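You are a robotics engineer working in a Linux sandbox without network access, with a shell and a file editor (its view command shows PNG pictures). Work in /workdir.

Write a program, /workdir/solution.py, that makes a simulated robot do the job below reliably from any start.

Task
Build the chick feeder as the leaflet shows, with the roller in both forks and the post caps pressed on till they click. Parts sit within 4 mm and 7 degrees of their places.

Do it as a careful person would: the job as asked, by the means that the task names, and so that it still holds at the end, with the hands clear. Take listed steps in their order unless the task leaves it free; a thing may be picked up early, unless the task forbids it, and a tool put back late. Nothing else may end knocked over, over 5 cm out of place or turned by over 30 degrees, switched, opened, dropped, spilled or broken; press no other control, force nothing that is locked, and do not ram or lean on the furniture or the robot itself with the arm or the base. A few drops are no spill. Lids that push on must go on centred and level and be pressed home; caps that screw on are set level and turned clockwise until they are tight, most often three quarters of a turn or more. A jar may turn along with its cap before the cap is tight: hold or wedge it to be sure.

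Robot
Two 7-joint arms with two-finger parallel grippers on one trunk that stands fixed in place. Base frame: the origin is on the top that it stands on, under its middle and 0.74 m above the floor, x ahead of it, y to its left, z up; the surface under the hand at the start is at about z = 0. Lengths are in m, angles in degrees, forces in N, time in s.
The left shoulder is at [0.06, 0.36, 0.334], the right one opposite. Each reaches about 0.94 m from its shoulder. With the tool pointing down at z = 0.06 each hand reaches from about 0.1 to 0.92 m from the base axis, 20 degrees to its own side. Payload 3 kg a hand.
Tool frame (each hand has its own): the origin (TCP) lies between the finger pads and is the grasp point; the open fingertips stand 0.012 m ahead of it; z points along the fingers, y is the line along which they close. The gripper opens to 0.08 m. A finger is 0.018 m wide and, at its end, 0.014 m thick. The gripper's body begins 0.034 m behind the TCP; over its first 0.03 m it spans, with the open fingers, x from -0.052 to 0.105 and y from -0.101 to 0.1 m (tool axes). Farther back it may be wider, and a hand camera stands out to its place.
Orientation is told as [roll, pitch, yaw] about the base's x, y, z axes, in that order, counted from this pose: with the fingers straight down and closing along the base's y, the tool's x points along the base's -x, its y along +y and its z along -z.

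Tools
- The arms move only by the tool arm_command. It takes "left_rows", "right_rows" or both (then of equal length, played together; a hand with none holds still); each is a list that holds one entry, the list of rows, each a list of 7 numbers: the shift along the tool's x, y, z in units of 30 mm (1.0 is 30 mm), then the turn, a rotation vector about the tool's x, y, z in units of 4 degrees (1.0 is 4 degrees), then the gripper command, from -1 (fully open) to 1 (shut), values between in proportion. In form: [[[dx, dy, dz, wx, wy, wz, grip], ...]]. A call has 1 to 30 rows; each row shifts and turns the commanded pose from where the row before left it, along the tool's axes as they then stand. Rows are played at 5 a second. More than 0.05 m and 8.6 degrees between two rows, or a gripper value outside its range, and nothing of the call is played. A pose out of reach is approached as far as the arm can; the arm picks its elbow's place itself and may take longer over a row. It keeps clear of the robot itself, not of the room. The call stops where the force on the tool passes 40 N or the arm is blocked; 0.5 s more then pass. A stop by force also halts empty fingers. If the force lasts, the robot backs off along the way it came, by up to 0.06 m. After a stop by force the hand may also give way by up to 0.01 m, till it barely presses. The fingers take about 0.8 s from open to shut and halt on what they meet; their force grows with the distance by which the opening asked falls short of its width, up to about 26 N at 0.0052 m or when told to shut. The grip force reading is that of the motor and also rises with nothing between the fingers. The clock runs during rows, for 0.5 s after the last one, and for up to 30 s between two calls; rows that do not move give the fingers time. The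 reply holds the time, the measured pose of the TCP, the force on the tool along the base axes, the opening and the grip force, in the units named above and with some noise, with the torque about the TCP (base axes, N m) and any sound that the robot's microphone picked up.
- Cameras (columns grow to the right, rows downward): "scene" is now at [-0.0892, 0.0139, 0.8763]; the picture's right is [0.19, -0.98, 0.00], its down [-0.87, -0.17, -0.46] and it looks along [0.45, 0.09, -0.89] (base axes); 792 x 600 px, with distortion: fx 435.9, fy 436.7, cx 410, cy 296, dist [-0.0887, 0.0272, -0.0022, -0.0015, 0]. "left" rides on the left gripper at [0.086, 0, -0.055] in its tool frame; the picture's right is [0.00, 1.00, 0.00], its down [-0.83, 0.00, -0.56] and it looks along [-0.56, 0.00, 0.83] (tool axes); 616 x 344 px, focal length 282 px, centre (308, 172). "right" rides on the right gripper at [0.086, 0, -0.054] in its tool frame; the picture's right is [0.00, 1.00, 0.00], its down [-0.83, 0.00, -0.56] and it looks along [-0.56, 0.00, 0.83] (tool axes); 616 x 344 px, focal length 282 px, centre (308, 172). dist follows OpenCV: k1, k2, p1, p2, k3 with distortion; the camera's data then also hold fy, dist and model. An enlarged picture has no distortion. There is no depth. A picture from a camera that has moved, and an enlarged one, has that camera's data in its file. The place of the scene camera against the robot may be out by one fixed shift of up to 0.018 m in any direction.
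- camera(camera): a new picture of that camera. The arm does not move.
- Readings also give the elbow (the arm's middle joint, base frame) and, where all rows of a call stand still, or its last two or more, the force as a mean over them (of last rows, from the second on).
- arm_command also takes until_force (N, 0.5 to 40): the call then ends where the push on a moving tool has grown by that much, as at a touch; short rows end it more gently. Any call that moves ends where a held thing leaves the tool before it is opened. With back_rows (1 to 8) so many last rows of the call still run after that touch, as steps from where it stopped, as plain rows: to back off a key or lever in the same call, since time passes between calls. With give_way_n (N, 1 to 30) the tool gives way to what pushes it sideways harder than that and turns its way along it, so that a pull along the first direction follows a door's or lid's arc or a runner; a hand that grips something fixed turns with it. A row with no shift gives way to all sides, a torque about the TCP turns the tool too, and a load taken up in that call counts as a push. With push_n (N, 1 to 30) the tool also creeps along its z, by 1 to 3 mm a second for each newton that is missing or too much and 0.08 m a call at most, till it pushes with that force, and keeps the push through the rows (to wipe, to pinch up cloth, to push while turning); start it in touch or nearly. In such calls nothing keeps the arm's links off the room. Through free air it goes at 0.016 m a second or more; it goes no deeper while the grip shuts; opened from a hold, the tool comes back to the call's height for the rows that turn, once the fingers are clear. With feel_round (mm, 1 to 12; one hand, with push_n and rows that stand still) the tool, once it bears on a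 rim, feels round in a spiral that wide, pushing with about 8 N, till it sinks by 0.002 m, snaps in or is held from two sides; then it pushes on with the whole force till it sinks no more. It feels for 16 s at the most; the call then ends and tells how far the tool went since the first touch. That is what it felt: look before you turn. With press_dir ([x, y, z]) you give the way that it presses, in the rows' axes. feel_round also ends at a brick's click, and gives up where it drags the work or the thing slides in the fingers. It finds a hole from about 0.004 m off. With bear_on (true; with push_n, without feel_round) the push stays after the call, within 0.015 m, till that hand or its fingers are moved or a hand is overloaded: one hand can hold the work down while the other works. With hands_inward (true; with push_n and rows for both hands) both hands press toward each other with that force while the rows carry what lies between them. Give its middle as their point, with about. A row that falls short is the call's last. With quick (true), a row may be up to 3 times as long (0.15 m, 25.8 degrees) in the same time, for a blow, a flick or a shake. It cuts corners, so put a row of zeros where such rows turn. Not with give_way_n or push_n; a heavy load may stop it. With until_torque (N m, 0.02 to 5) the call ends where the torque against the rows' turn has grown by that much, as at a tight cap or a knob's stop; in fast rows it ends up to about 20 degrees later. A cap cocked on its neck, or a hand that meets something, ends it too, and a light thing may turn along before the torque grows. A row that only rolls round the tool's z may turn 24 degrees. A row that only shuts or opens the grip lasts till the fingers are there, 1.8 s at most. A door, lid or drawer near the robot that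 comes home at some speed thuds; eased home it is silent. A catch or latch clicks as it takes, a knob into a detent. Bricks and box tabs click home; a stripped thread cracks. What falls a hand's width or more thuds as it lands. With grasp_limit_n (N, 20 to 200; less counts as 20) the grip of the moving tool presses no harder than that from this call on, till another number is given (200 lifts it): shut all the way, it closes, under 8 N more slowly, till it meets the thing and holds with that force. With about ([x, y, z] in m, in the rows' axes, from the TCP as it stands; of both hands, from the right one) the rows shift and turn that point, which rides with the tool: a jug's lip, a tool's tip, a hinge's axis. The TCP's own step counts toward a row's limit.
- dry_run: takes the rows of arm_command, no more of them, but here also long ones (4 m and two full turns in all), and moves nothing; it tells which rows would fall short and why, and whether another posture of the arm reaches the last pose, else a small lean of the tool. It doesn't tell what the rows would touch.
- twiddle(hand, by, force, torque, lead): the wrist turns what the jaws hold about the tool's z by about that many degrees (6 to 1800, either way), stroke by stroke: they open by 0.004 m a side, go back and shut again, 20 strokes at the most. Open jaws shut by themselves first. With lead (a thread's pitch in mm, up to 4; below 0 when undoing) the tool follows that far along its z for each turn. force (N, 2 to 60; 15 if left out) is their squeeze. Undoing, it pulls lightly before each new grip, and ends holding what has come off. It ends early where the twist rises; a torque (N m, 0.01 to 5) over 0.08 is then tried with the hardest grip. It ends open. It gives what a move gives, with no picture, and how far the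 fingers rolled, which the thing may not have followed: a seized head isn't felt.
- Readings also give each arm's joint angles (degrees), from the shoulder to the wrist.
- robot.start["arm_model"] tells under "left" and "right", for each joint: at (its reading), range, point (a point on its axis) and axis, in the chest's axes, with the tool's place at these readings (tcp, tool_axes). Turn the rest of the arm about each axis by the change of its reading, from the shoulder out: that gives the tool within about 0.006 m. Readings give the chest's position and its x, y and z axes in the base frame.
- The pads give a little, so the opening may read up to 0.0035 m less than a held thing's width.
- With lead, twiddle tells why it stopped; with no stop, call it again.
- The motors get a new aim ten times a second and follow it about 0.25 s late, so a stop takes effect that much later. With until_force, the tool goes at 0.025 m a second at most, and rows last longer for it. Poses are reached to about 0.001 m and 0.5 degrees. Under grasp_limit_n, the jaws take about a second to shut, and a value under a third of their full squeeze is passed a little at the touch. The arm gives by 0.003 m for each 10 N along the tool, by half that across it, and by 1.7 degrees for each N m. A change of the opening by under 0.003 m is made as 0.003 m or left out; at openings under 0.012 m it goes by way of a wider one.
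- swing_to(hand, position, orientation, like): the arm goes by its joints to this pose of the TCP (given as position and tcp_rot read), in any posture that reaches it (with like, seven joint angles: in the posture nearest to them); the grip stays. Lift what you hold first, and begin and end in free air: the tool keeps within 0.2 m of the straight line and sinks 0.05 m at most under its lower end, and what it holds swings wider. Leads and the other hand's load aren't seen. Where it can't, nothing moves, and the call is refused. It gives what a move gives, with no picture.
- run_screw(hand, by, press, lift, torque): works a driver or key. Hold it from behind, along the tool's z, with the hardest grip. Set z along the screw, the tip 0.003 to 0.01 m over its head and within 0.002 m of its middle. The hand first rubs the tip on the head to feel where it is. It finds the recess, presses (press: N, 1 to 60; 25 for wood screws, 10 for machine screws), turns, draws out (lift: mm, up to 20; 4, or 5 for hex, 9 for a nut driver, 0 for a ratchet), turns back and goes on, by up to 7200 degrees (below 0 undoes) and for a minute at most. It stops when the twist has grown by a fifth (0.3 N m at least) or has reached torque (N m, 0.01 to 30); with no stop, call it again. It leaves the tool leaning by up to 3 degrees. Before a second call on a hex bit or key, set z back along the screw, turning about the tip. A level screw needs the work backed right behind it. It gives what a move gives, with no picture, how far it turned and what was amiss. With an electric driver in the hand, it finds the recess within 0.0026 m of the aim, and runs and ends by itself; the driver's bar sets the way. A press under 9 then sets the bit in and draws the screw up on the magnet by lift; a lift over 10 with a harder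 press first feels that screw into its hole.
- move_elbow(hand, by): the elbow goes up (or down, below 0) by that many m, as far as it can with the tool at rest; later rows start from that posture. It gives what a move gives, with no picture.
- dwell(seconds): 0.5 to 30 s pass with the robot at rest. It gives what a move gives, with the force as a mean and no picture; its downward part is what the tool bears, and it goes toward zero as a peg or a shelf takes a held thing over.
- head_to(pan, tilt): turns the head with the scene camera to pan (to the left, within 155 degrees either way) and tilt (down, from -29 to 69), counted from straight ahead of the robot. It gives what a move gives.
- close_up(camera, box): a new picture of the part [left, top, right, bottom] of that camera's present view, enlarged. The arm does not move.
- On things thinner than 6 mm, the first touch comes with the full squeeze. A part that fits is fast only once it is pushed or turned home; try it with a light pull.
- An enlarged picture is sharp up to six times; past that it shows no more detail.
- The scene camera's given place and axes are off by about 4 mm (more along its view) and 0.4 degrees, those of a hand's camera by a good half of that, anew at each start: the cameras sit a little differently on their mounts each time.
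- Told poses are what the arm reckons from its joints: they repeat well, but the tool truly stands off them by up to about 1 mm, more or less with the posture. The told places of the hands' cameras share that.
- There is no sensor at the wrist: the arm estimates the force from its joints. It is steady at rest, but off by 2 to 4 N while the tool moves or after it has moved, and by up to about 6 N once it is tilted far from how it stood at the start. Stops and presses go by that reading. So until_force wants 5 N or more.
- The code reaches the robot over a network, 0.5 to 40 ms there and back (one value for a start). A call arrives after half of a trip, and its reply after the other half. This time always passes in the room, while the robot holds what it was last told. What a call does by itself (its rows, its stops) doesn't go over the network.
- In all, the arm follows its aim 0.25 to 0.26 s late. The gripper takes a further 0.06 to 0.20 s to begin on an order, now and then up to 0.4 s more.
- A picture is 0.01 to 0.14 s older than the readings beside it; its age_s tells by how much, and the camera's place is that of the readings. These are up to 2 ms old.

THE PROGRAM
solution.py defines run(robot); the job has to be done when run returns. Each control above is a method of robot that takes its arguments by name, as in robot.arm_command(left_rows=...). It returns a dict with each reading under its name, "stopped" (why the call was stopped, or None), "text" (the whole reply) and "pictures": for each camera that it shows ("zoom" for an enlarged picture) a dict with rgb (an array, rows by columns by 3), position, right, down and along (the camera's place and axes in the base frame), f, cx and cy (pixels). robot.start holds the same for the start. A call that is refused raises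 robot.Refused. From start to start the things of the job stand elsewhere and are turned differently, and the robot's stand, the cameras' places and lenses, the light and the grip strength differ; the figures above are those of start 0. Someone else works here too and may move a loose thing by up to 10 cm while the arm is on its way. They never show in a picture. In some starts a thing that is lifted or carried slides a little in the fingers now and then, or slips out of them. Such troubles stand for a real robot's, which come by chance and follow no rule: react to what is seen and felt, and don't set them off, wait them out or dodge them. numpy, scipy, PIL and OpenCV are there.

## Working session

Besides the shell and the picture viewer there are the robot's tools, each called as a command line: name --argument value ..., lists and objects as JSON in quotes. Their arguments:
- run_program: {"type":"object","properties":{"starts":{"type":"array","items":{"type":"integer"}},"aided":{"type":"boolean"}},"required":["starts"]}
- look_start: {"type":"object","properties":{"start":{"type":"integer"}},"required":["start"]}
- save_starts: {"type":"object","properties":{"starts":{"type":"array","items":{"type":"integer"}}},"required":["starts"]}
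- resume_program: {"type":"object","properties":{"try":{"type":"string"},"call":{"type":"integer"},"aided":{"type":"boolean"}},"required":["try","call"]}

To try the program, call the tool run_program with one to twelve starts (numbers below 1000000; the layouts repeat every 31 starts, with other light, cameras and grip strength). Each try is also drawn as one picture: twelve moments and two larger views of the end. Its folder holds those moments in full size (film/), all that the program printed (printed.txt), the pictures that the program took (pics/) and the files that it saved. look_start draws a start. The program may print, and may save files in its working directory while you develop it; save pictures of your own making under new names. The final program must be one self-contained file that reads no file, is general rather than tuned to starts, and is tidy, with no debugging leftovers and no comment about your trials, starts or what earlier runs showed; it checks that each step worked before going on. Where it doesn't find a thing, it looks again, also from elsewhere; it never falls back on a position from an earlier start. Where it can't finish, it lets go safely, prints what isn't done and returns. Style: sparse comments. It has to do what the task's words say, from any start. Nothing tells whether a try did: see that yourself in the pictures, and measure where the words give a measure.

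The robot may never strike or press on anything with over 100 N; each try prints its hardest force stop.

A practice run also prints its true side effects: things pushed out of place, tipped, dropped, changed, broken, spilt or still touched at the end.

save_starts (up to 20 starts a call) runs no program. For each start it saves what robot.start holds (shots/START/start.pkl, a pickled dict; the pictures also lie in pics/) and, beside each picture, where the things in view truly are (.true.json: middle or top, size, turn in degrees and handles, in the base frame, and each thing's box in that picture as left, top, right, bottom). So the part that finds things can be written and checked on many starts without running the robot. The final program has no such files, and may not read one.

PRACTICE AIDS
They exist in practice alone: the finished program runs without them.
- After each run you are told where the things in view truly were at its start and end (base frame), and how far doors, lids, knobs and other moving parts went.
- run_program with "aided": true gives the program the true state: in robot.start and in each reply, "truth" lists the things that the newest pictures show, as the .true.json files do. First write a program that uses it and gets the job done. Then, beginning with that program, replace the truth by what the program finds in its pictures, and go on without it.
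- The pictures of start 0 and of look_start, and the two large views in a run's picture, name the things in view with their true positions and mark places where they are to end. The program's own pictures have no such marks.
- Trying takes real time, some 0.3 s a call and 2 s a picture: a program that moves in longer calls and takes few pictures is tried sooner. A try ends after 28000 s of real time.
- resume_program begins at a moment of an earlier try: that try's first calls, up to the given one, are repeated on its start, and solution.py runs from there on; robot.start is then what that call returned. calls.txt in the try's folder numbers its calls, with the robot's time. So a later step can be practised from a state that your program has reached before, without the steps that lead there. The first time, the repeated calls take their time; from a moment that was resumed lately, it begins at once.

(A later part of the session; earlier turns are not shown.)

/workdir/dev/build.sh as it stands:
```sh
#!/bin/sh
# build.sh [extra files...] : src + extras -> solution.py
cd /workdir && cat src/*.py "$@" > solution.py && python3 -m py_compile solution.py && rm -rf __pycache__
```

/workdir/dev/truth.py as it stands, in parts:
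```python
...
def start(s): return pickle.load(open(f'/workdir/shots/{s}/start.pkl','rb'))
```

```bash
cd /workdir && cat > solution.py <<'E'
def run(robot):
    print("\n".join(l for l in robot.start["text"].splitlines() if "stop" in l or "force" in l or "position" in l))
E
sed -n 305,372p src/h_job.py; sed -n 100,199p src/f_rig.py
```

```text
        shut = next((T for width, T in grasp.outcomes if -3.5 * MM < hand.width - width < 2.5 * MM), None)
        if shut is None:
            raise Trouble(f"the {part.shape.name} was not gripped well: the jaws are {hand.width / MM:.0f} mm apart")
        hand.part, hand.held_width, part.held = part, hand.width, True
        miss = inverse(hand.T) @ part.T @ grasp.T
        hand.hold = shift(y=-miss[1, 3]) @ miss @ inverse(shut)  # the jaws centre the part

    def pick(self, plan):
        rig, part, hand = self.rig, plan.part, plan.hand
        self.park(rig.other(hand))
        self.grip(plan)
        hand.homes = [part.T]
        lift = 0.008 if part.shape in (TROUGH, CAP) else 0.03
        if rig.glide(hand, raised(hand.aim, lift), step=0.006):
            hand.part, part.held = None, False
            raise Trouble(f"the {part.shape.name} does not come up")
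        rig.go(hand, raised(hand.aim, HOVER - lift, hand.way))
        hand.way_out = None

    def hand_over(self, giver, plan):
        meeting = self.planner.meeting(giver, plan.grasp)
        if meeting is None:
            raise Blocked(f"the {plan.part.shape.name} cannot be passed to the other hand")
        self.travel(giver, *meeting[1:])
        plan.part.T, giver.way = giver.T @ giver.hold, -giver.T[:3, 2]
        self.grip(plan)
        plan.hand.homes, plan.hand.way_out = [], None
        self.let_go(giver)
        self.park(giver)

    # ---- putting in

    def taker(self, step):
        """The step already done whose part takes this step's part, unless the base does."""
        takers = [s for s in self.steps if s.part and s.shape is {DIVIDER: TROUGH, CAP: POST}.get(step.shape)]
        return min(takers, key=lambda s: apart(s.place, step.place)[0], default=None)

    def seat(self, step, like=None):
        """Where the step's part belongs; of poses that look the same, the one most like the given one."""
        T, taker = self.room.base @ step.place, self.taker(step)
        if taker:
            T = nearest_twin(taker.shape, taker.part.T, self.room.base) @ inverse(taker.place) @ step.place
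        return T if like is None else nearest_twin(step.shape, T, like)

    def seated(self, step, T, mm):
        """Whether the part at T is within that many mm of its place, with no corner standing higher than that."""
        seat, corners = self.seat(step, T), step.shape.corners
        distance, angle = apart(T, seat)
        return max(distance, *(carry(T, corners) - carry(seat, corners))[:, 2]) < mm * MM and angle < 5.5

    def watch(self, hand):
        """A picture of the held part from the side, by the other hand, if that gets there."""
        shape, side = hand.part.shape, heading_of(hand.T) + 90
        points = carry(hand.T @ hand.hold, shape.middle + shape.half * grid((-1, 1), (-1, 1), (-1, 0)) * 1100)
        view = self.peek([self.rig.other(hand)], points, 0.25, [side, side + 180], slant=55, come_back=True)
        return [view] if view else []

    def measure(self, hand, step, watched=False):
        """Looks at the held part and at its place from the hand, the head and perhaps the other hand."""
        rig, room, shape = self.rig, self.room, step.shape
        views = self.watch(hand) if watched else []
        T = hand.T @ hand.hold
        views[:0] = rig.look(hand.name), rig.close_up(np.vstack([carry(T, shape.corners), carry(room.base, BASE.corners)]))
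        room.put_base(rig.mounts.base)
        cov = spread((0.9, 0.9, 0.2), (0.05, 0.05, 0.15))
        room.put_base(Fit(BASE, room.base, cov, views[:1], room.beside_base() + [(shape, T)], tries=60).T)
        for view in views[1:]:
            self.anchor(view, [(shape, T)])
        self.note(reply)
        hand.aim = hand.T if aim is None or reply["stopped"] or "out of reach" in reply["text"] else aim
        if hand.part and hand.empty():
            raise Dropped(f"the {hand.part.shape.name} slipped out of the fingers")
        return reply["stopped"]

    def glide(self, hand, target, step=0.025, **options):
        """A straight move. Tells why it was stopped, if it was."""
        distance, angle = apart(hand.aim, target)
        count = int(np.clip(np.ceil(max(distance / step, angle / min(7.0, 300 * step))), 1, 30))
        reply = self.robot.arm_command(**hand.rows(target, count, hand.grip), **options)
        return self.moved(hand, reply, target)

    def allows(self, hand, poses, width, margin):
        """Whether the robot, which keeps its own distance from the arms' feet, lets the hand get to all the poses."""
        for T, foot in itertools.product(poses, self.trunk[1:]):
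            nearer = raised(T, margin, unit((foot[1] - T)[:3, 3] * (1, 1, 0)))
            key = (hand.name, round(width, 3), *np.round(nearer, 3).ravel())
            if key not in self.allowed and Solids(hand_at(nearer, width)).gap(Solids([foot])) < 0.03:
                text = self.robot.dry_run(**hand.rows(nearer, 1, grip_for(width)))["text"]
                self.allowed[key] = "no clear posture" not in text or "other arm" in text
            if not self.allowed.get(key, True):
                return False
        return True

    def go(self, hand, target, **options):
        """A straight move through free air, which has to arrive."""
        stopped = self.glide(hand, target, **options)
        distance, angle = apart(hand.T, target)
        if distance > 2 * MM or angle > 1.5:
            hand.aim = hand.T
        if distance > 8 * MM or angle > 4:
            raise (Trouble if stopped else Refusal)(f"the {hand.name} hand fell short by {distance / MM:.0f} mm")

    def trim(self, hand, target, point=(0, 0, 0)):
        """Brings a point of the tool as near to its place at the target as the arm's finest steps allow."""
        for _ in range(3):
            delta = np.rint(offset(hand.T, target) / FINEST * 0.9) * FINEST
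            delta[:3] = 0
            delta[:3] = np.rint((carry(target, point) - carry(nudged(hand.T, delta), point)) / MM * 0.95) * MM
            if not delta.any() or self.glide(hand, nudged(hand.aim, delta), step=0.01):
                return

    def feel(self, hand, **options):
        """Presses straight down from where the tool is."""
        down = numbers(-UP @ hand.T[:3, :3])
        rows = [[0.0] * 6 + [hand.grip]] * 5
        return self.moved(hand, self.robot.arm_command(**{f"{hand.name}_rows": [rows]}, press_dir=down, **options), None)

    def jaws(self, hand, width):
        grip = grip_for(width)
        if grip != hand.grip:
            hand.grip = grip
            self.note(self.robot.arm_command(**{f"{hand.name}_rows": [[[0.0] * 6 + [grip]] * 2]}))

    def swing(self, hand, T, q):
        angles = Rotation.from_matrix((T @ inverse(POINTING_DOWN))[:3, :3]).as_euler("xyz", degrees=True)
        try:
            reply = self.robot.swing_to(hand=hand.name, position=numbers(T[:3, 3]), orientation=numbers(angles),
                                        like=numbers(q))
        except self.robot.Refused as refusal:
            raise Refusal(f"the {hand.name} arm cannot swing there: {refusal}")
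        if self.moved(hand, reply, T):
            raise Trouble(f"the {hand.name} arm was stopped on its way")

    def view(self, picture, camera):
        blockers = list(self.trunk)
        for hand in self.hands:
            if camera == hand.name:
                blockers += hand_at(hand.T, hand.width, boom=False)
                picture = dict(picture, position=carry(hand.T, hand.lens))  # the tool's reading is the finer one
            else:
                blockers += hand.blocks()
        return View(picture, camera, self.mounts.mend[camera], blockers, self.balance.get(camera, 1.0))

    def look(self, camera):
        return self.view(self.robot.camera(camera=camera)["pictures"][camera], camera)

    def zoom(self, frame):
        return self.view(self.robot.close_up(camera="scene", box=[int(e) for e in frame])["pictures"]["zoom"], "scene")

    def overview(self):
        """The whole table from the head, put together from enlarged pictures."""
        self.head = self.look("scene")
        view = copy.copy(self.head)
        width, height = view.size * 0.4
        far, near = np.clip(view.project([(0.72, 0, 0), (-0.05, 0, 0)])[0][:, 1], 0, view.size[1])
        frames = [(left, top, left + width, top + height)
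                  for top in (far, near - height) for left in np.linspace(0, view.size[0] - width, 3)]
        view.sharpen([self.zoom(frame) for frame in frames], 2.5)
        return view

    def close_up(self, points):
        """An enlarged picture of these points from the head."""
        camera = self.head
        pixels = camera.project(points)[0]
        half = np.maximum(np.ptp(pixels, axis=0) / 2 + 12, camera.size / 12)
        half = min((half / camera.size).max(), 0.5) * camera.size
        middle = np.clip((pixels.min(0) + pixels.max(0)) / 2, half, camera.size - half)
        return self.zoom([*(middle - half), *(middle + half)])
```

resume_program --try "070_start242" --call 220

```text
start 242: the program ran to its end; ended at 300 s after 0 calls; force stops 1, the hardest at 40 N; side effects: feed hoop1 is still touched; picture: runs/073_start242/film.png
truly, at the start (base frame, m): feed trough middle [0.151, 0.118, 0.02], turned -123.0 degrees; wire hoop middle [0.415, -0.049, 0.052], turned -90.0 degrees; wire hoop middle [0.415, -0.093, 0.052], turned -90.0 degrees; wire hoop middle [0.415, -0.137, 0.052], turned -90.0 degrees; wire hoop middle [0.415, -0.181, 0.052], turned -90.0 degrees; wire hoop middle [0.415, -0.225, 0.052], turned -90.0 degrees; trough divider middle [0.28, -0.05, 0.033], turned -90.0 degrees; forked post middle [0.375, 0.58, 0.076], turned -90.0 degrees; trough divider middle [0.28, -0.1, 0.033], turned -90.0 degrees; forked post middle [0.375, 0.505, 0.076], turned -90.0 degrees; guard roller middle [0.256, 0.52, 0.013], turned 118.0 degrees; post cap middle [0.101, -0.055, 0.009], turned 52.0 degrees; post cap middle [0.101, -0.177, 0.009], turned -37.0 degrees; leaflet middle [0.626, 0.198, 0.133], turned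 -96.0 degrees; feeder base middle [0.385, 0.19, 0.019], turned -90.0 degrees
truly, at the end (base frame, m): feed trough middle [0.384, 0.189, 0.051], turned 90.0 degrees; wire hoop middle [0.384, 0.095, 0.064], turned -90.0 degrees; wire hoop middle [0.384, 0.141, 0.064], turned -89.0 degrees; wire hoop middle [0.415, -0.137, 0.052], turned -90.0 degrees; wire hoop middle [0.415, -0.181, 0.052], turned -90.0 degrees; wire hoop middle [0.415, -0.225, 0.052], turned -90.0 degrees; trough divider middle [0.385, 0.165, 0.063], turned -90.0 degrees; forked post middle [0.375, 0.58, 0.076], turned -90.0 degrees; trough divider middle [0.384, 0.213, 0.063], turned -90.0 degrees; forked post middle [0.375, 0.505, 0.076], turned -90.0 degrees; guard roller middle [0.256, 0.52, 0.013], turned 118.0 degrees; post cap middle [0.101, -0.055, 0.009], turned 52.0 degrees; post cap middle [0.101, -0.177, 0.009], turned -37.0 degrees; feeder base middle [0.384, 0.189, 0.019], turned -90.0 degrees; leaflet middle [0.626, 0.198, 0.133], turned -96.0 degrees
```

```bash
cd /workdir && sed -n 60,135p runs/070_start242/calls.txt | sed 's/arm_command/a/' | tr '\n' ';'; cat > solution.py <<'E'
def run(robot):
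    print("\n".join(l for l in robot.start.get("text", "").splitlines() if "stop" in l or "force" in l or "position" in l))
E
```

```text
60 96.5 s a;61 99.0 s swing_to;62 101.5 s swing_to;63 101.6 s camera;64 102.8 s a;65 102.9 s camera;66 105.4 s a;67 105.4 s camera;68 107.0 s a;69 107.9 s a;70 109.3 s a;71 113.1 s swing_to;72 113.1 s camera;73 113.2 s close_up;74 117.5 s a;75 117.5 s camera;76 117.6 s close_up;77 120.9 s a;78 122.1 s a;79 131.5 s a;80 132.4 s a;81 132.5 s camera;82 132.5 s close_up;83 134.8 s a;84 135.5 s a;85 139.1 s swing_to;86 141.9 s swing_to;87 142.0 s camera;88 144.9 s swing_to;89 147.8 s swing_to;90 147.8 s camera;91 147.9 s close_up;92 150.8 s a;93 151.5 s a;94 153.8 s a;95 162.2 s a;96 163.3 s a;97 163.4 s camera;98 163.4 s close_up;99 164.7 s a;100 166.1 s a;101 167.2 s a;102 168.6 s a;103 168.6 s camera;104 171.7 s swing_to;105 173.3 s a;106 175.8 s swing_to;107 175.8 s camera;108 177.0 s a;109 177.1 s camera;110 178.3 s a;111 179.3 s a;112 179.3 s camera;113 181.8 s a;114 181.8 s camera;115 182.7 s a;116 183.4 s a;117 184.2 s a;118 185.5 s a;119 187.0 s a;120 188.2 s a;121 189.8 s swing_to;122 189.8 s camera;123 189.9 s close_up;124 192.6 s a;125 192.6 s camera;126 192.7 s close_up;127 193.9 s a;128 196.0 s a;129 202.6 s a;130 202.6 s camera;131 202.6 s close_up;132 204.3 s a;133 205.9 s a;134 205.9 s camera;135 207.4 s a;
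```

resume_program --try "070_start242" --call 95

```text
start 242: the program ran to its end; ended at 162 s after 0 calls; force stops 1, the hardest at 40 N; side effects: feed trough is still touched; picture: runs/074_start242/film.png
truly, at the start (base frame, m): feed trough middle [0.151, 0.118, 0.02], turned -123.0 degrees; wire hoop middle [0.415, -0.049, 0.052], turned -90.0 degrees; wire hoop middle [0.415, -0.093, 0.052], turned -90.0 degrees; wire hoop middle [0.415, -0.137, 0.052], turned -90.0 degrees; wire hoop middle [0.415, -0.181, 0.052], turned -90.0 degrees; wire hoop middle [0.415, -0.225, 0.052], turned -90.0 degrees; trough divider middle [0.28, -0.05, 0.033], turned -90.0 degrees; forked post middle [0.375, 0.58, 0.076], turned -90.0 degrees; trough divider middle [0.28, -0.1, 0.033], turned -90.0 degrees; forked post middle [0.375, 0.505, 0.076], turned -90.0 degrees; guard roller middle [0.256, 0.52, 0.013], turned 118.0 degrees; post cap middle [0.101, -0.055, 0.009], turned 52.0 degrees; post cap middle [0.101, -0.177, 0.009], turned -37.0 degrees; leaflet middle [0.626, 0.198, 0.133], turned -96.0 degrees; feeder base middle [0.385, 0.19, 0.019], turned -90.0 degrees
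truly, at the end (base frame, m): feed trough middle [0.384, 0.188, 0.052], turned 90.0 degrees; wire hoop middle [0.415, -0.049, 0.052], turned -90.0 degrees; wire hoop middle [0.415, -0.093, 0.052], turned -90.0 degrees; wire hoop middle [0.415, -0.137, 0.052], turned -90.0 degrees; wire hoop middle [0.415, -0.181, 0.052], turned -90.0 degrees; wire hoop middle [0.415, -0.225, 0.052], turned -90.0 degrees; trough divider middle [0.28, -0.05, 0.033], turned -90.0 degrees; forked post middle [0.375, 0.58, 0.076], turned -90.0 degrees; trough divider middle [0.28, -0.1, 0.033], turned -90.0 degrees; forked post middle [0.375, 0.505, 0.076], turned -90.0 degrees; guard roller middle [0.256, 0.52, 0.013], turned 118.0 degrees; post cap middle [0.101, -0.055, 0.009], turned 52.0 degrees; post cap middle [0.101, -0.177, 0.009], turned -37.0 degrees; feeder base middle [0.384, 0.189, 0.019], turned -90.0 degrees; leaflet middle [0.626, 0.198, 0.133], turned -96.0 degrees
left_position: [0.4505, 0.3604, 0.6001]
left_wrist_force: [2.9, 0.3, -0.3]
left_mean force: [2.95, 0.13, -0.24]
left_grasp_force: 0.1
right_position: [0.384, 0.1872, 0.0776]
right_wrist_force: [-1.0, 1.2, -1.8]
right_mean force: [-0.12, -0.95, 5.07]
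right_grasp_force: 30.9
chest position: [-0.0001, 0.0, 0.3341]
stops so far: 1, the hardest at 40 N
stopped in row 5 (right hand): it sank and bears again, or is held from two sides; the commanded pose is now the measured one
```

resume_program --try "070_start242" --call 79

```text
start 242: the program ran to its end; ended at 131 s after 0 calls; force stops 1, the hardest at 40 N; side effects: feed trough is still touched; picture: runs/075_start242/film.png
truly, at the start (base frame, m): feed trough middle [0.151, 0.118, 0.02], turned -123.0 degrees; wire hoop middle [0.415, -0.049, 0.052], turned -90.0 degrees; wire hoop middle [0.415, -0.093, 0.052], turned -90.0 degrees; wire hoop middle [0.415, -0.137, 0.052], turned -90.0 degrees; wire hoop middle [0.415, -0.181, 0.052], turned -90.0 degrees; wire hoop middle [0.415, -0.225, 0.052], turned -90.0 degrees; trough divider middle [0.28, -0.05, 0.033], turned -90.0 degrees; forked post middle [0.375, 0.58, 0.076], turned -90.0 degrees; trough divider middle [0.28, -0.1, 0.033], turned -90.0 degrees; forked post middle [0.375, 0.505, 0.076], turned -90.0 degrees; guard roller middle [0.256, 0.52, 0.013], turned 118.0 degrees; post cap middle [0.101, -0.055, 0.009], turned 52.0 degrees; post cap middle [0.101, -0.177, 0.009], turned -37.0 degrees; leaflet middle [0.626, 0.198, 0.133], turned -96.0 degrees; feeder base middle [0.385, 0.19, 0.019], turned -90.0 degrees
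truly, at the end (base frame, m): feed trough middle [0.384, 0.19, 0.053], turned 90.0 degrees; wire hoop middle [0.415, -0.049, 0.052], turned -90.0 degrees; wire hoop middle [0.415, -0.093, 0.052], turned -90.0 degrees; wire hoop middle [0.415, -0.137, 0.052], turned -90.0 degrees; wire hoop middle [0.415, -0.181, 0.052], turned -90.0 degrees; wire hoop middle [0.415, -0.225, 0.052], turned -90.0 degrees; trough divider middle [0.28, -0.05, 0.033], turned -90.0 degrees; forked post middle [0.375, 0.58, 0.076], turned -90.0 degrees; trough divider middle [0.28, -0.1, 0.033], turned -90.0 degrees; forked post middle [0.375, 0.505, 0.076], turned -90.0 degrees; guard roller middle [0.256, 0.52, 0.013], turned 118.0 degrees; post cap middle [0.101, -0.055, 0.009], turned 52.0 degrees; post cap middle [0.101, -0.177, 0.009], turned -37.0 degrees; feeder base middle [0.385, 0.189, 0.019], turned -90.0 degrees; leaflet middle [0.626, 0.198, 0.133], turned -96.0 degrees
left_position: [0.45, 0.3599, 0.6]
left_wrist_force: [1.1, -1.6, 0.3]
left_mean force: [1.01, -1.51, 0.42]
left_grasp_force: 0.1
right_position: [0.3833, 0.1882, 0.0784]
right_wrist_force: [-3.3, -1.9, -2.1]
right_mean force: [-1.65, -2.15, 5.94]
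right_grasp_force: 31.3
chest position: [-0.0001, 0.0, 0.3341]
stops so far: 1, the hardest at 40 N
stopped in row 5 (right hand): the force on the tool passed its limit at 40 N (the readings are from after the stop); the commanded pose is now the measured one
```

```bash
cd /workdir && python3 - <<'E'
import cv2,numpy as np
names='080_right 086_right 087_zoom 089_right 090_zoom 097_right 098_zoom 104_left 108_right 109_zoom 116_right 117_zoom'.split()
ims=[]
for n in names:
    im=cv2.imread(f'runs/070_start242/pics/{n}.png'); im=cv2.resize(im,(440,260)); cv2.putText(im,n,(5,20),0,0.7,(0,255,255),2); ims.append(im)
cv2.imwrite('dev/m.png',np.vstack([np.hstack(ims[i:i+3]) for i in range(0,12,3)]))
E
```

```text
(no output)
```

View /workdir/dev/m.png

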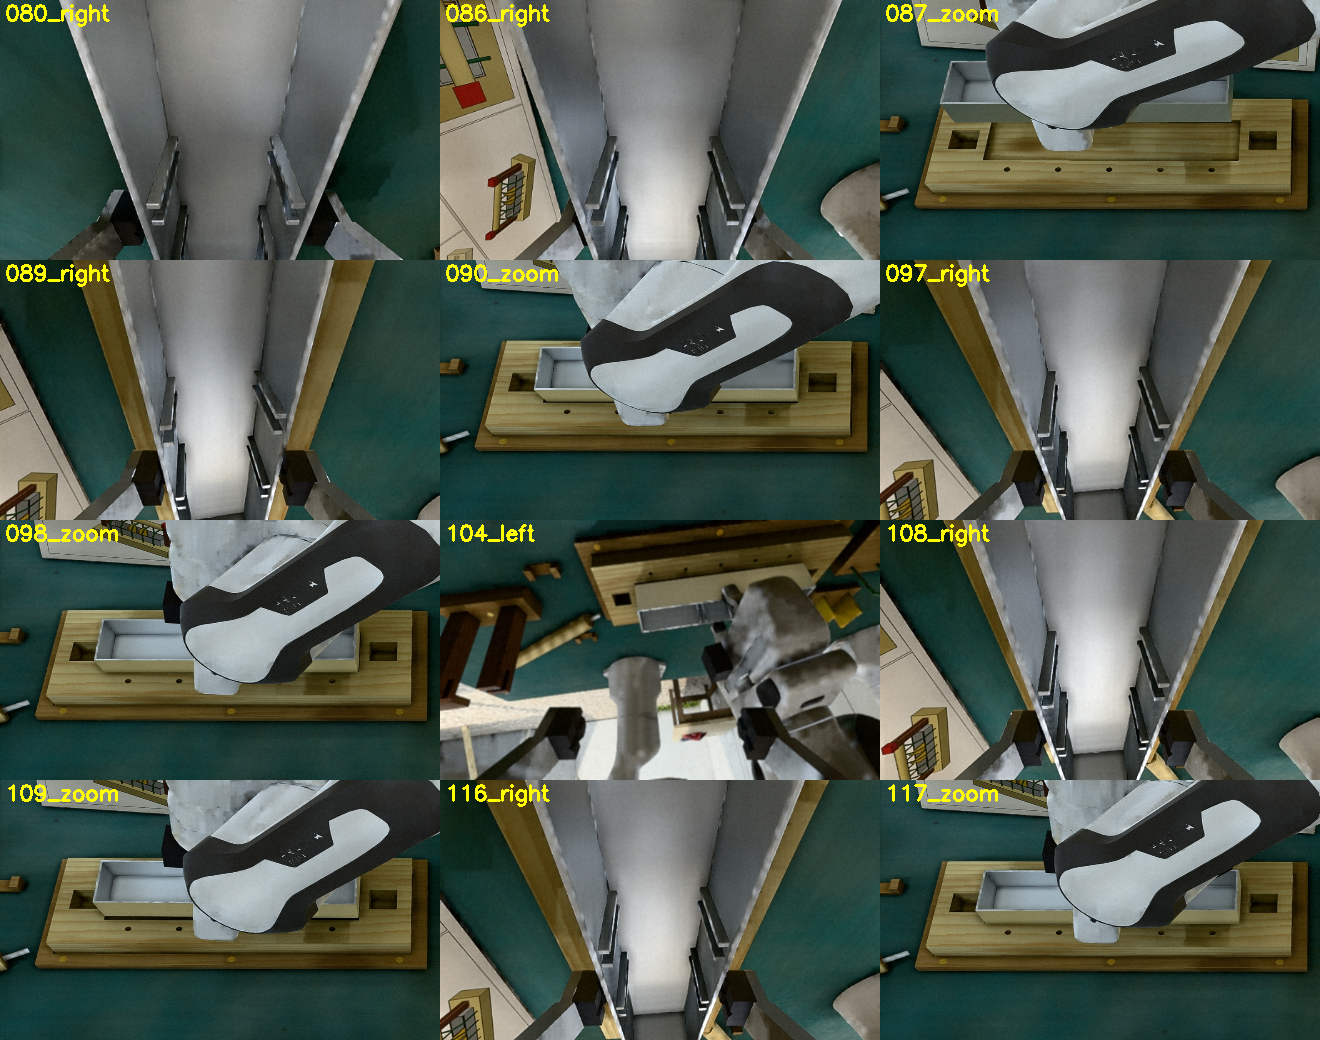

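```bash
cd /workdir && dev/build.sh dev/dbg.py
```

```text
(no output)
```

run_program --starts '[264,265,266,267,268,269,270,271,272,273,274,275]' --aided true

```text
start 264: the program ran to its end; ended at 633 s after 635 calls; force stops 0; side effects: none; picture: runs/076_start264/film.png
truly, at the start (base frame, m): feed trough middle [0.168, -0.089, 0.02], turned 76.0 degrees; wire hoop middle [0.365, -0.299, 0.052], turned -90.0 degrees; wire hoop middle [0.365, -0.343, 0.052], turned -90.0 degrees; wire hoop middle [0.365, -0.387, 0.052], turned -90.0 degrees; wire hoop middle [0.365, -0.431, 0.052], turned -90.0 degrees; wire hoop middle [0.365, -0.475, 0.052], turned -90.0 degrees; trough divider middle [0.23, -0.3, 0.033], turned -90.0 degrees; forked post middle [0.325, 0.33, 0.076], turned -90.0 degrees; trough divider middle [0.23, -0.35, 0.033], turned -90.0 degrees; forked post middle [0.325, 0.255, 0.076], turned -90.0 degrees; guard roller middle [0.086, 0.143, 0.013], turned -27.0 degrees; post cap middle [0.184, -0.254, 0.009], turned 155.0 degrees; leaflet middle [0.604, -0.128, 0.133], turned -99.0 degrees; feeder base middle [0.335, -0.06, 0.019], turned -90.0 degrees
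truly, at the end (base frame, m): feed trough middle [0.336, -0.06, 0.051], turned 90.0 degrees; wire hoop middle [0.335, -0.157, 0.064], turned -90.0 degrees; wire hoop middle [0.336, -0.108, 0.064], turned -90.0 degrees; wire hoop middle [0.336, -0.012, 0.064], turned -90.0 degrees; wire hoop middle [0.335, -0.06, 0.064], turned -90.0 degrees; wire hoop middle [0.334, 0.036, 0.064], turned -90.0 degrees; trough divider middle [0.336, -0.085, 0.063], turned -90.0 degrees; forked post middle [0.335, 0.083, 0.087], turned -90.0 degrees; trough divider middle [0.336, -0.036, 0.063], turned -89.0 degrees; forked post middle [0.335, -0.203, 0.087], turned -90.0 degrees; guard roller middle [0.335, -0.059, 0.136], turned -90.0 degrees; post cap middle [0.335, -0.203, 0.16], turned 180.0 degrees; post cap middle [0.335, 0.084, 0.16], turned 90.0 degrees
The feeder is built.

start 265: the program ran to its end; ended at 617 s after 514 calls; force stops 0; side effects: none; picture: runs/076_start265/film.png
truly, at the start (base frame, m): feed trough middle [0.138, 0.053, 0.02], turned -107.0 degrees; wire hoop middle [0.415, -0.249, 0.052], turned -90.0 degrees; wire hoop middle [0.415, -0.293, 0.052], turned -90.0 degrees; wire hoop middle [0.415, -0.337, 0.052], turned -90.0 degrees; wire hoop middle [0.415, -0.381, 0.052], turned -90.0 degrees; wire hoop middle [0.415, -0.425, 0.052], turned -90.0 degrees; trough divider middle [0.28, -0.25, 0.033], turned -90.0 degrees; forked post middle [0.375, 0.38, 0.076], turned -90.0 degrees; trough divider middle [0.28, -0.3, 0.033], turned -90.0 degrees; forked post middle [0.375, 0.305, 0.076], turned -90.0 degrees; guard roller middle [0.504, 0.026, 0.013], turned -98.0 degrees; post cap middle [0.304, -0.406, 0.009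], turned 64.0 degrees; post cap middle [0.119, -0.195, 0.009], turned -3.0 degrees; leaflet middle [0.666, -0.072, 0.133], turned -88.0 degrees; feeder base middle [0.385, -0.01, 0.019], turned -90.0 degrees
truly, at the end (base frame, m): feed trough middle [0.386, -0.009, 0.051], turned -90.0 degrees; wire hoop middle [0.386, -0.108, 0.064], turned -90.0 degrees; wire hoop middle [0.385, -0.058, 0.064], turned -90.0 degrees; wire hoop middle [0.386, -0.01, 0.064], turned -90.0 degrees; wire hoop middle [0.385, 0.087, 0.064], turned -90.0 degrees; wire hoop middle [0.385, 0.038, 0.064], turned -90.0 degrees; trough divider middle [0.386, -0.033, 0.063], turned -90.0 degrees; forked post middle [0.385, 0.133, 0.087], turned -90.0 degrees; trough divider middle [0.386, 0.015, 0.063], turned -90.0 degrees; forked post middle [0.385, -0.153, 0.087], turned -90.0 degrees; guard roller middle [0.385, -0.011, 0.136], turned 90.0 degrees; post cap middle [0.385, 0.133, 0.16], turned 0.0 degrees; post cap middle [0.385, -0.153, 0.16], turned 0.0 degrees
The feeder is built.

start 266: the program ran to its end; ended at 567 s after 539 calls; force stops 0; side effects: none; picture: runs/076_start266/film.png
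truly, at the start (base frame, m): feed trough middle [0.134, 0.129, 0.02], turned 90.0 degrees; wire hoop middle [0.415, -0.05, 0.052], turned -90.0 degrees; wire hoop middle [0.415, -0.094, 0.052], turned -90.0 degrees; wire hoop middle [0.415, -0.138, 0.052], turned -90.0 degrees; wire hoop middle [0.415, -0.182, 0.052], turned -90.0 degrees; wire hoop middle [0.415, -0.226, 0.052], turned -90.0 degrees; trough divider middle [0.28, -0.05, 0.033], turned -90.0 degrees; forked post middle [0.375, 0.58, 0.076], turned -90.0 degrees; trough divider middle [0.28, -0.1, 0.033], turned -90.0 degrees; forked post middle [0.375, 0.505, 0.076], turned -90.0 degrees; guard roller middle [0.265, 0.17, 0.013], turned -95.0 degrees; post cap middle [0.196, -0.105, 0.009], turned -38.0 degrees; post cap middle [0.056, -0.179, 0.009], turned -87.0 degrees; leaflet middle [0.653, 0.135, 0.133], turned -94.0 degrees; feeder base middle [0.385, 0.19, 0.019], turned -90.0 degrees
truly, at the end (base frame, m): feed trough middle [0.386, 0.191, 0.051], turned 90.0 degrees; wire hoop middle [0.385, 0.094, 0.064], turned -90.0 degrees; wire hoop middle [0.386, 0.142, 0.064], turned -90.0 degrees; wire hoop middle [0.385, 0.238, 0.064], turned -90.0 degrees; wire hoop middle [0.385, 0.19, 0.064], turned -90.0 degrees; wire hoop middle [0.386, 0.286, 0.064], turned -90.0 degrees; trough divider middle [0.386, 0.167, 0.063], turned -90.0 degrees; forked post middle [0.386, 0.047, 0.087], turned 90.0 degrees; trough divider middle [0.386, 0.214, 0.063], turned -90.0 degrees; forked post middle [0.385, 0.333, 0.087], turned -90.0 degrees; guard roller middle [0.386, 0.192, 0.136], turned -90.0 degrees; post cap middle [0.386, 0.047, 0.16], turned 0.0 degrees; post cap middle [0.385, 0.333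, 0.16], turned 180.0 degrees
The feeder is built.

start 267: the program ran to its end; ended at 601 s after 500 calls; force stops 0; side effects: none; picture: runs/076_start267/film.png
truly, at the start (base frame, m): feed trough middle [0.176, 0.002, 0.02], turned 100.0 degrees; wire hoop middle [0.415, -0.249, 0.052], turned -90.0 degrees; wire hoop middle [0.415, -0.293, 0.052], turned -90.0 degrees; wire hoop middle [0.415, -0.337, 0.052], turned -90.0 degrees; wire hoop middle [0.415, -0.381, 0.052], turned -90.0 degrees; wire hoop middle [0.415, -0.425, 0.052], turned -90.0 degrees; trough divider middle [0.28, -0.25, 0.033], turned -90.0 degrees; forked post middle [0.375, 0.38, 0.076], turned -90.0 degrees; trough divider middle [0.28, -0.3, 0.033], turned -90.0 degrees; forked post middle [0.375, 0.305, 0.076], turned -90.0 degrees; guard roller middle [0.528, 0.249, 0.013], turned 89.0 degrees; post cap middle [0.32, -0.354, 0.009], turned -5.0 degrees; post cap middle [0.316, -0.455, 0.009], turned -134.0 degrees; leaflet middle [0.643, -0.14, 0.133], turned -91.0 degrees; feeder base middle [0.385, -0.01, 0.019], turned -90.0 degrees
truly, at the end (base frame, m): feed trough middle [0.385, -0.011, 0.051], turned 90.0 degrees; wire hoop middle [0.385, -0.107, 0.064], turned -90.0 degrees; wire hoop middle [0.385, -0.058, 0.064], turned -90.0 degrees; wire hoop middle [0.385, -0.011, 0.064], turned -90.0 degrees; wire hoop middle [0.384, 0.085, 0.064], turned -90.0 degrees; wire hoop middle [0.385, 0.038, 0.064], turned -90.0 degrees; trough divider middle [0.386, -0.035, 0.063], turned -90.0 degrees; forked post middle [0.385, 0.133, 0.087], turned -90.0 degrees; trough divider middle [0.386, 0.013, 0.063], turned -90.0 degrees; forked post middle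 [0.385, -0.153, 0.087], turned -90.0 degrees; guard roller middle [0.385, -0.01, 0.136], turned 90.0 degrees; post cap middle [0.385, 0.133, 0.16], turned 0.0 degrees; post cap middle [0.385, -0.154, 0.16], turned -90.0 degrees
The feeder is built.

start 268: the program ran to its end; ended at 580 s after 479 calls; force stops 0; side effects: none; picture: runs/076_start268/film.png
truly, at the start (base frame, m): feed trough middle [0.134, 0.087, 0.02], turned 104.0 degrees; wire hoop middle [0.415, -0.149, 0.052], turned -90.0 degrees; wire hoop middle [0.415, -0.193, 0.052], turned -90.0 degrees; wire hoop middle [0.415, -0.237, 0.052], turned -90.0 degrees; wire hoop middle [0.415, -0.281, 0.052], turned -90.0 degrees; wire hoop middle [0.415, -0.325, 0.052], turned -90.0 degrees; trough divider middle [0.28, -0.15, 0.033], turned -90.0 degrees; forked post middle [0.375, 0.48, 0.076], turned -90.0 degrees; trough divider middle [0.28, -0.2, 0.033], turned -90.0 degrees; forked post middle [0.375, 0.405, 0.076], turned -90.0 degrees; guard roller middle [0.34, 0.335, 0.017], turned 0.0 degrees; post cap middle [0.236, -0.021, 0.009], turned 57.0 degrees; post cap middle [0.31, -0.278, 0.009], turned 20.0 degrees; leaflet middle [0.615, 0.076, 0.133], turned -99.0 degrees; feeder base middle [0.385, 0.09, 0.019], turned -90.0 degrees
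truly, at the end (base frame, m): feed trough middle [0.385, 0.091, 0.051], turned 90.0 degrees; wire hoop middle [0.385, -0.006, 0.064], turned -90.0 degrees; wire hoop middle [0.385, 0.042, 0.064], turned -90.0 degrees; wire hoop middle [0.385, 0.088, 0.064], turned -90.0 degrees; wire hoop middle [0.385, 0.14, 0.064], turned -90.0 degrees; wire hoop middle [0.385, 0.186, 0.064], turned -90.0 degrees; trough divider middle [0.385, 0.067, 0.063], turned -90.0 degrees; forked post middle [0.385, -0.052, 0.087], turned 90.0 degrees; trough divider middle [0.385, 0.115, 0.063], turned -90.0 degrees; forked post middle [0.385, 0.234, 0.087], turned -90.0 degrees; guard roller middle [0.385, 0.091, 0.136], turned -90.0 degrees; post cap middle [0.385, 0.233, 0.16], turned 89.0 degrees; post cap middle [0.385, -0.051, 0.16], turned 0.0 degrees
The feeder is built.

start 269: the program ran to its end; ended at 590 s after 485 calls; force stops 0; side effects: none; picture: runs/076_start269/film.png
truly, at the start (base frame, m): feed trough middle [0.171, 0.153, 0.02], turned -112.0 degrees; wire hoop middle [0.415, -0.15, 0.052], turned -90.0 degrees; wire hoop middle [0.415, -0.194, 0.052], turned -90.0 degrees; wire hoop middle [0.415, -0.238, 0.052], turned -90.0 degrees; wire hoop middle [0.415, -0.282, 0.052], turned -90.0 degrees; wire hoop middle [0.415, -0.326, 0.052], turned -90.0 degrees; trough divider middle [0.28, -0.15, 0.033], turned -90.0 degrees; forked post middle [0.375, 0.48, 0.076], turned -90.0 degrees; trough divider middle [0.28, -0.2, 0.033], turned -90.0 degrees; forked post middle [0.375, 0.405, 0.076], turned -90.0 degrees; guard roller middle [0.34, 0.335, 0.017], turned 0.0 degrees; post cap middle [0.357, -0.426, 0.009], turned -149.0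 degrees; post cap middle [0.216, -0.024, 0.009], turned -155.0 degrees; leaflet middle [0.617, 0.003, 0.133], turned -78.0 degrees; feeder base middle [0.385, 0.09, 0.019], turned -90.0 degrees
truly, at the end (base frame, m): feed trough middle [0.384, 0.091, 0.051], turned -90.0 degrees; wire hoop middle [0.385, -0.006, 0.064], turned -90.0 degrees; wire hoop middle [0.385, 0.043, 0.064], turned -90.0 degrees; wire hoop middle [0.385, 0.092, 0.064], turned -90.0 degrees; wire hoop middle [0.385, 0.138, 0.064], turned -90.0 degrees; wire hoop middle [0.385, 0.185, 0.064], turned -90.0 degrees; trough divider middle [0.384, 0.066, 0.063], turned -90.0 degrees; forked post middle [0.385, -0.053, 0.087], turned 90.0 degrees; trough divider middle [0.384, 0.114, 0.063], turned -90.0 degrees; forked post middle [0.385, 0.233, 0.087], turned -90.0 degrees; guard roller middle [0.385, 0.091, 0.136], turned -90.0 degrees; post cap middle [0.385, 0.233, 0.16], turned 90.0 degrees; post cap middle [0.385, -0.054, 0.16], turned -180.0 degrees
The feeder is built.

start 270: the program ran to its end; ended at 636 s after 579 calls; force stops 0; side effects: none; picture: runs/076_start270/film.png
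truly, at the start (base frame, m): feed trough middle [0.237, 0.162, 0.02], turned 104.0 degrees; wire hoop middle [0.415, -0.049, 0.052], turned -90.0 degrees; wire hoop middle [0.415, -0.093, 0.052], turned -90.0 degrees; wire hoop middle [0.415, -0.137, 0.052], turned -90.0 degrees; wire hoop middle [0.415, -0.181, 0.052], turned -90.0 degrees; wire hoop middle [0.415, -0.225, 0.052], turned -90.0 degrees; trough divider middle [0.28, -0.05, 0.033], turned -90.0 degrees; forked post middle [0.375, 0.58, 0.076], turned -90.0 degrees; trough divider middle [0.28, -0.1, 0.033], turned -90.0 degrees; forked post middle [0.375, 0.505, 0.076], turned -90.0 degrees; guard roller middle [0.34, 0.435, 0.017], turned 0.0 degrees; post cap middle [0.064, 0.056, 0.009], turned -2.0 degrees; post cap middle [0.181, 0.0, 0.009], turned 102.0 degrees; leaflet middle [0.665, 0.287, 0.133], turned -89.0 degrees; feeder base middle [0.385, 0.19, 0.019], turned -90.0 degrees
truly, at the end (base frame, m): feed trough middle [0.386, 0.19, 0.051], turned 90.0 degrees; wire hoop middle [0.386, 0.094, 0.064], turned -90.0 degrees; wire hoop middle [0.386, 0.141, 0.064], turned -90.0 degrees; wire hoop middle [0.387, 0.192, 0.064], turned -90.0 degrees; wire hoop middle [0.386, 0.237, 0.064], turned -90.0 degrees; wire hoop middle [0.386, 0.288, 0.064], turned -90.0 degrees; trough divider middle [0.387, 0.167, 0.063], turned -90.0 degrees; forked post middle [0.386, 0.047, 0.087], turned 90.0 degrees; trough divider middle [0.386, 0.214, 0.063], turned -90.0 degrees; forked post middle [0.386, 0.333, 0.087], turned -90.0 degrees; guard roller middle [0.387, 0.188, 0.136], turned 90.0 degrees; post cap middle [0.386, 0.333, 0.16], turned 90.0 degrees; post cap middle [0.386, 0.047, 0.16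], turned 90.0 degrees
The feeder is built.

start 271: the program ran to its end; ended at 590 s after 495 calls; force stops 0; side effects: none; picture: runs/076_start271/film.png
truly, at the start (base frame, m): feed trough middle [0.149, 0.111, 0.02], turned -11.0 degrees; wire hoop middle [0.415, -0.15, 0.052], turned -90.0 degrees; wire hoop middle [0.415, -0.194, 0.052], turned -90.0 degrees; wire hoop middle [0.415, -0.238, 0.052], turned -90.0 degrees; wire hoop middle [0.415, -0.282, 0.052], turned -90.0 degrees; wire hoop middle [0.415, -0.326, 0.052], turned -90.0 degrees; trough divider middle [0.28, -0.15, 0.033], turned -90.0 degrees; forked post middle [0.375, 0.48, 0.076], turned -90.0 degrees; trough divider middle [0.28, -0.2, 0.033], turned -90.0 degrees; forked post middle [0.375, 0.405, 0.076], turned -90.0 degrees; guard roller middle [0.34, 0.335, 0.017], turned 0.0 degrees; post cap middle [0.233, -0.091, 0.009], turned 102.0 degrees; post cap middle [0.195, -0.223, 0.009], turned -144.0 degrees; leaflet middle [0.601, 0.012, 0.133], turned -83.0 degrees; feeder base middle [0.385, 0.09, 0.019], turned -90.0 degrees
truly, at the end (base frame, m): feed trough middle [0.385, 0.09, 0.051], turned -90.0 degrees; wire hoop middle [0.385, -0.006, 0.064], turned -90.0 degrees; wire hoop middle [0.385, 0.044, 0.064], turned -90.0 degrees; wire hoop middle [0.385, 0.09, 0.064], turned -90.0 degrees; wire hoop middle [0.385, 0.14, 0.064], turned -90.0 degrees; wire hoop middle [0.385, 0.187, 0.064], turned -90.0 degrees; trough divider middle [0.385, 0.066, 0.063], turned -90.0 degrees; forked post middle [0.385, -0.053, 0.087], turned 90.0 degrees; trough divider middle [0.386, 0.114, 0.063], turned -90.0 degrees; forked post middle [0.385, 0.233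, 0.087], turned -90.0 degrees; guard roller middle [0.386, 0.09, 0.136], turned -90.0 degrees; post cap middle [0.385, 0.233, 0.16], turned -180.0 degrees; post cap middle [0.385, -0.053, 0.16], turned -90.0 degrees
The feeder is built.

start 272: the program ran to its end; ended at 630 s after 530 calls; force stops 0; side effects: none; picture: runs/076_start272/film.png
truly, at the start (base frame, m): feed trough middle [0.176, 0.132, 0.02], turned 54.0 degrees; wire hoop middle [0.415, -0.149, 0.052], turned -90.0 degrees; wire hoop middle [0.415, -0.193, 0.052], turned -90.0 degrees; wire hoop middle [0.415, -0.237, 0.052], turned -90.0 degrees; wire hoop middle [0.415, -0.281, 0.052], turned -90.0 degrees; wire hoop middle [0.415, -0.325, 0.052], turned -90.0 degrees; trough divider middle [0.28, -0.15, 0.033], turned -90.0 degrees; forked post middle [0.375, 0.48, 0.076], turned -90.0 degrees; trough divider middle [0.28, -0.2, 0.033], turned -90.0 degrees; forked post middle [0.375, 0.405, 0.076], turned -90.0 degrees; guard roller middle [0.34, 0.335, 0.017], turned 0.0 degrees; post cap middle [0.139, -0.05, 0.009], turned -106.0 degrees; post cap middle [0.307, -0.356, 0.009], turned 144.0 degrees; leaflet middle [0.67, 0.016, 0.133], turned -81.0 degrees; feeder base middle [0.385, 0.09, 0.019], turned -90.0 degrees
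truly, at the end (base frame, m): feed trough middle [0.386, 0.09, 0.051], turned 90.0 degrees; wire hoop middle [0.385, -0.006, 0.064], turned -90.0 degrees; wire hoop middle [0.385, 0.042, 0.064], turned -90.0 degrees; wire hoop middle [0.385, 0.09, 0.064], turned -90.0 degrees; wire hoop middle [0.386, 0.137, 0.064], turned -90.0 degrees; wire hoop middle [0.386, 0.186, 0.064], turned -90.0 degrees; trough divider middle [0.387, 0.066, 0.063], turned -90.0 degrees; forked post middle [0.386, -0.054, 0.087], turned 90.0 degrees; trough divider middle [0.387, 0.114, 0.063], turned -90.0 degrees; forked post middle [0.385, 0.233, 0.087], turned -90.0 degrees; guard roller middle [0.386, 0.092, 0.136], turned -90.0 degrees; post cap middle [0.385, 0.233, 0.16], turned -89.0 degrees; post cap middle [0.386, -0.054, 0.16], turned -180.0 degrees
The feeder is built.

start 273: the program ran to its end; ended at 612 s after 522 calls; force stops 0; side effects: none; picture: runs/076_start273/film.png
truly, at the start (base frame, m): feed trough middle [0.151, 0.118, 0.02], turned -123.0 degrees; wire hoop middle [0.415, -0.05, 0.052], turned -90.0 degrees; wire hoop middle [0.415, -0.094, 0.052], turned -90.0 degrees; wire hoop middle [0.415, -0.138, 0.052], turned -90.0 degrees; wire hoop middle [0.415, -0.182, 0.052], turned -90.0 degrees; wire hoop middle [0.415, -0.226, 0.052], turned -90.0 degrees; trough divider middle [0.28, -0.05, 0.033], turned -90.0 degrees; forked post middle [0.375, 0.58, 0.076], turned -90.0 degrees; trough divider middle [0.28, -0.1, 0.033], turned -90.0 degrees; forked post middle [0.375, 0.505, 0.076], turned -90.0 degrees; guard roller middle [0.256, 0.52, 0.013], turned 118.0 degrees; post cap middle [0.101, -0.055, 0.009], turned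 52.0 degrees; post cap middle [0.101, -0.177, 0.009], turned -37.0 degrees; leaflet middle [0.626, 0.197, 0.133], turned -96.0 degrees; feeder base middle [0.385, 0.19, 0.019], turned -90.0 degrees
truly, at the end (base frame, m): feed trough middle [0.385, 0.191, 0.051], turned 90.0 degrees; wire hoop middle [0.385, 0.286, 0.064], turned -90.0 degrees; wire hoop middle [0.385, 0.094, 0.064], turned -90.0 degrees; wire hoop middle [0.385, 0.142, 0.064], turned -90.0 degrees; wire hoop middle [0.386, 0.19, 0.064], turned -90.0 degrees; wire hoop middle [0.385, 0.238, 0.064], turned -90.0 degrees; trough divider middle [0.385, 0.166, 0.063], turned -90.0 degrees; forked post middle [0.385, 0.047, 0.087], turned 90.0 degrees; trough divider middle [0.384, 0.215, 0.063], turned -90.0 degrees; forked post middle [0.385, 0.333, 0.087], turned -90.0 degrees; guard roller middle [0.386, 0.19, 0.136], turned -90.0 degrees; post cap middle [0.385, 0.333, 0.16], turned 90.0 degrees; post cap middle [0.385, 0.047, 0.16], turned -90.0 degrees
The feeder is built.

start 274: the program ran to its end; ended at 695 s after 658 calls; force stops 0; side effects: none; picture: runs/076_start274/film.png
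truly, at the start (base frame, m): feed trough middle [0.163, 0.148, 0.02], turned 143.0 degrees; wire hoop middle [0.415, -0.15, 0.052], turned -90.0 degrees; wire hoop middle [0.415, -0.194, 0.052], turned -90.0 degrees; wire hoop middle [0.415, -0.238, 0.052], turned -90.0 degrees; wire hoop middle [0.415, -0.282, 0.052], turned -90.0 degrees; wire hoop middle [0.415, -0.326, 0.052], turned -90.0 degrees; trough divider middle [0.28, -0.15, 0.033], turned -90.0 degrees; forked post middle [0.375, 0.48, 0.076], turned -90.0 degrees; trough divider middle [0.28, -0.2, 0.033], turned -90.0 degrees; forked post middle [0.375, 0.405, 0.076], turned -90.0 degrees; guard roller middle [0.227, 0.429, 0.013], turned 78.0 degrees; post cap middle [0.423, -0.406, 0.009], turned -170.0 degrees; post cap middle [0.226, -0.058, 0.009], turned 38.0 degrees; leaflet middle [0.633, 0.09, 0.133], turned -80.0 degrees; feeder base middle [0.385, 0.09, 0.019], turned -90.0 degrees
truly, at the end (base frame, m): feed trough middle [0.384, 0.091, 0.051], turned 90.0 degrees; wire hoop middle [0.384, -0.006, 0.064], turned -90.0 degrees; wire hoop middle [0.385, 0.042, 0.064], turned -90.0 degrees; wire hoop middle [0.384, 0.091, 0.064], turned -90.0 degrees; wire hoop middle [0.386, 0.136, 0.064], turned -90.0 degrees; wire hoop middle [0.386, 0.184, 0.064], turned -90.0 degrees; trough divider middle [0.385, 0.067, 0.063], turned -90.0 degrees; forked post middle [0.385, -0.053, 0.087], turned 90.0 degrees; trough divider middle [0.384, 0.115, 0.063], turned -90.0 degrees; forked post middle [0.385, 0.233, 0.087], turned -90.0 degrees; guard roller middle [0.385, 0.088, 0.136], turned 90.0 degrees; post cap middle [0.385, 0.233, 0.16], turned -90.0 degrees; post cap middle [0.385, -0.053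, 0.16], turned 90.0 degrees
The feeder is built.

start 275: the program ran to its end; ended at 610 s after 503 calls; force stops 0; side effects: none; picture: runs/076_start275/film.png
truly, at the start (base frame, m): feed trough middle [0.186, 0.121, 0.02], turned 130.0 degrees; wire hoop middle [0.415, -0.15, 0.052], turned -90.0 degrees; wire hoop middle [0.415, -0.194, 0.052], turned -90.0 degrees; wire hoop middle [0.415, -0.238, 0.052], turned -90.0 degrees; wire hoop middle [0.415, -0.282, 0.052], turned -90.0 degrees; wire hoop middle [0.415, -0.326, 0.052], turned -90.0 degrees; trough divider middle [0.28, -0.15, 0.033], turned -90.0 degrees; forked post middle [0.375, 0.48, 0.076], turned -90.0 degrees; trough divider middle [0.28, -0.2, 0.033], turned -90.0 degrees; forked post middle [0.375, 0.405, 0.076], turned -90.0 degrees; guard roller middle [0.34, 0.335, 0.017], turned 0.0 degrees; post cap middle [0.087, -0.135, 0.009], turned -71.0 degrees; post cap middle [0.52, -0.31, 0.009], turned -42.0 degrees; leaflet middle [0.609, 0.168, 0.133], turned -90.0 degrees; feeder base middle [0.385, 0.09, 0.019], turned -90.0 degrees
truly, at the end (base frame, m): feed trough middle [0.384, 0.091, 0.051], turned 90.0 degrees; wire hoop middle [0.385, -0.005, 0.064], turned -90.0 degrees; wire hoop middle [0.384, 0.043, 0.064], turned -90.0 degrees; wire hoop middle [0.385, 0.092, 0.064], turned -90.0 degrees; wire hoop middle [0.384, 0.137, 0.064], turned -90.0 degrees; wire hoop middle [0.385, 0.187, 0.064], turned -90.0 degrees; trough divider middle [0.385, 0.067, 0.063], turned -90.0 degrees; forked post middle [0.385, -0.053, 0.087], turned 90.0 degrees; trough divider middle [0.385, 0.115, 0.063], turned -90.0 degrees; forked post middle [0.384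, 0.233, 0.087], turned -90.0 degrees; guard roller middle [0.385, 0.092, 0.136], turned -90.0 degrees; post cap middle [0.384, 0.234, 0.16], turned 1.0 degrees; post cap middle [0.385, -0.053, 0.16], turned 0.0 degrees
The feeder is built.
```

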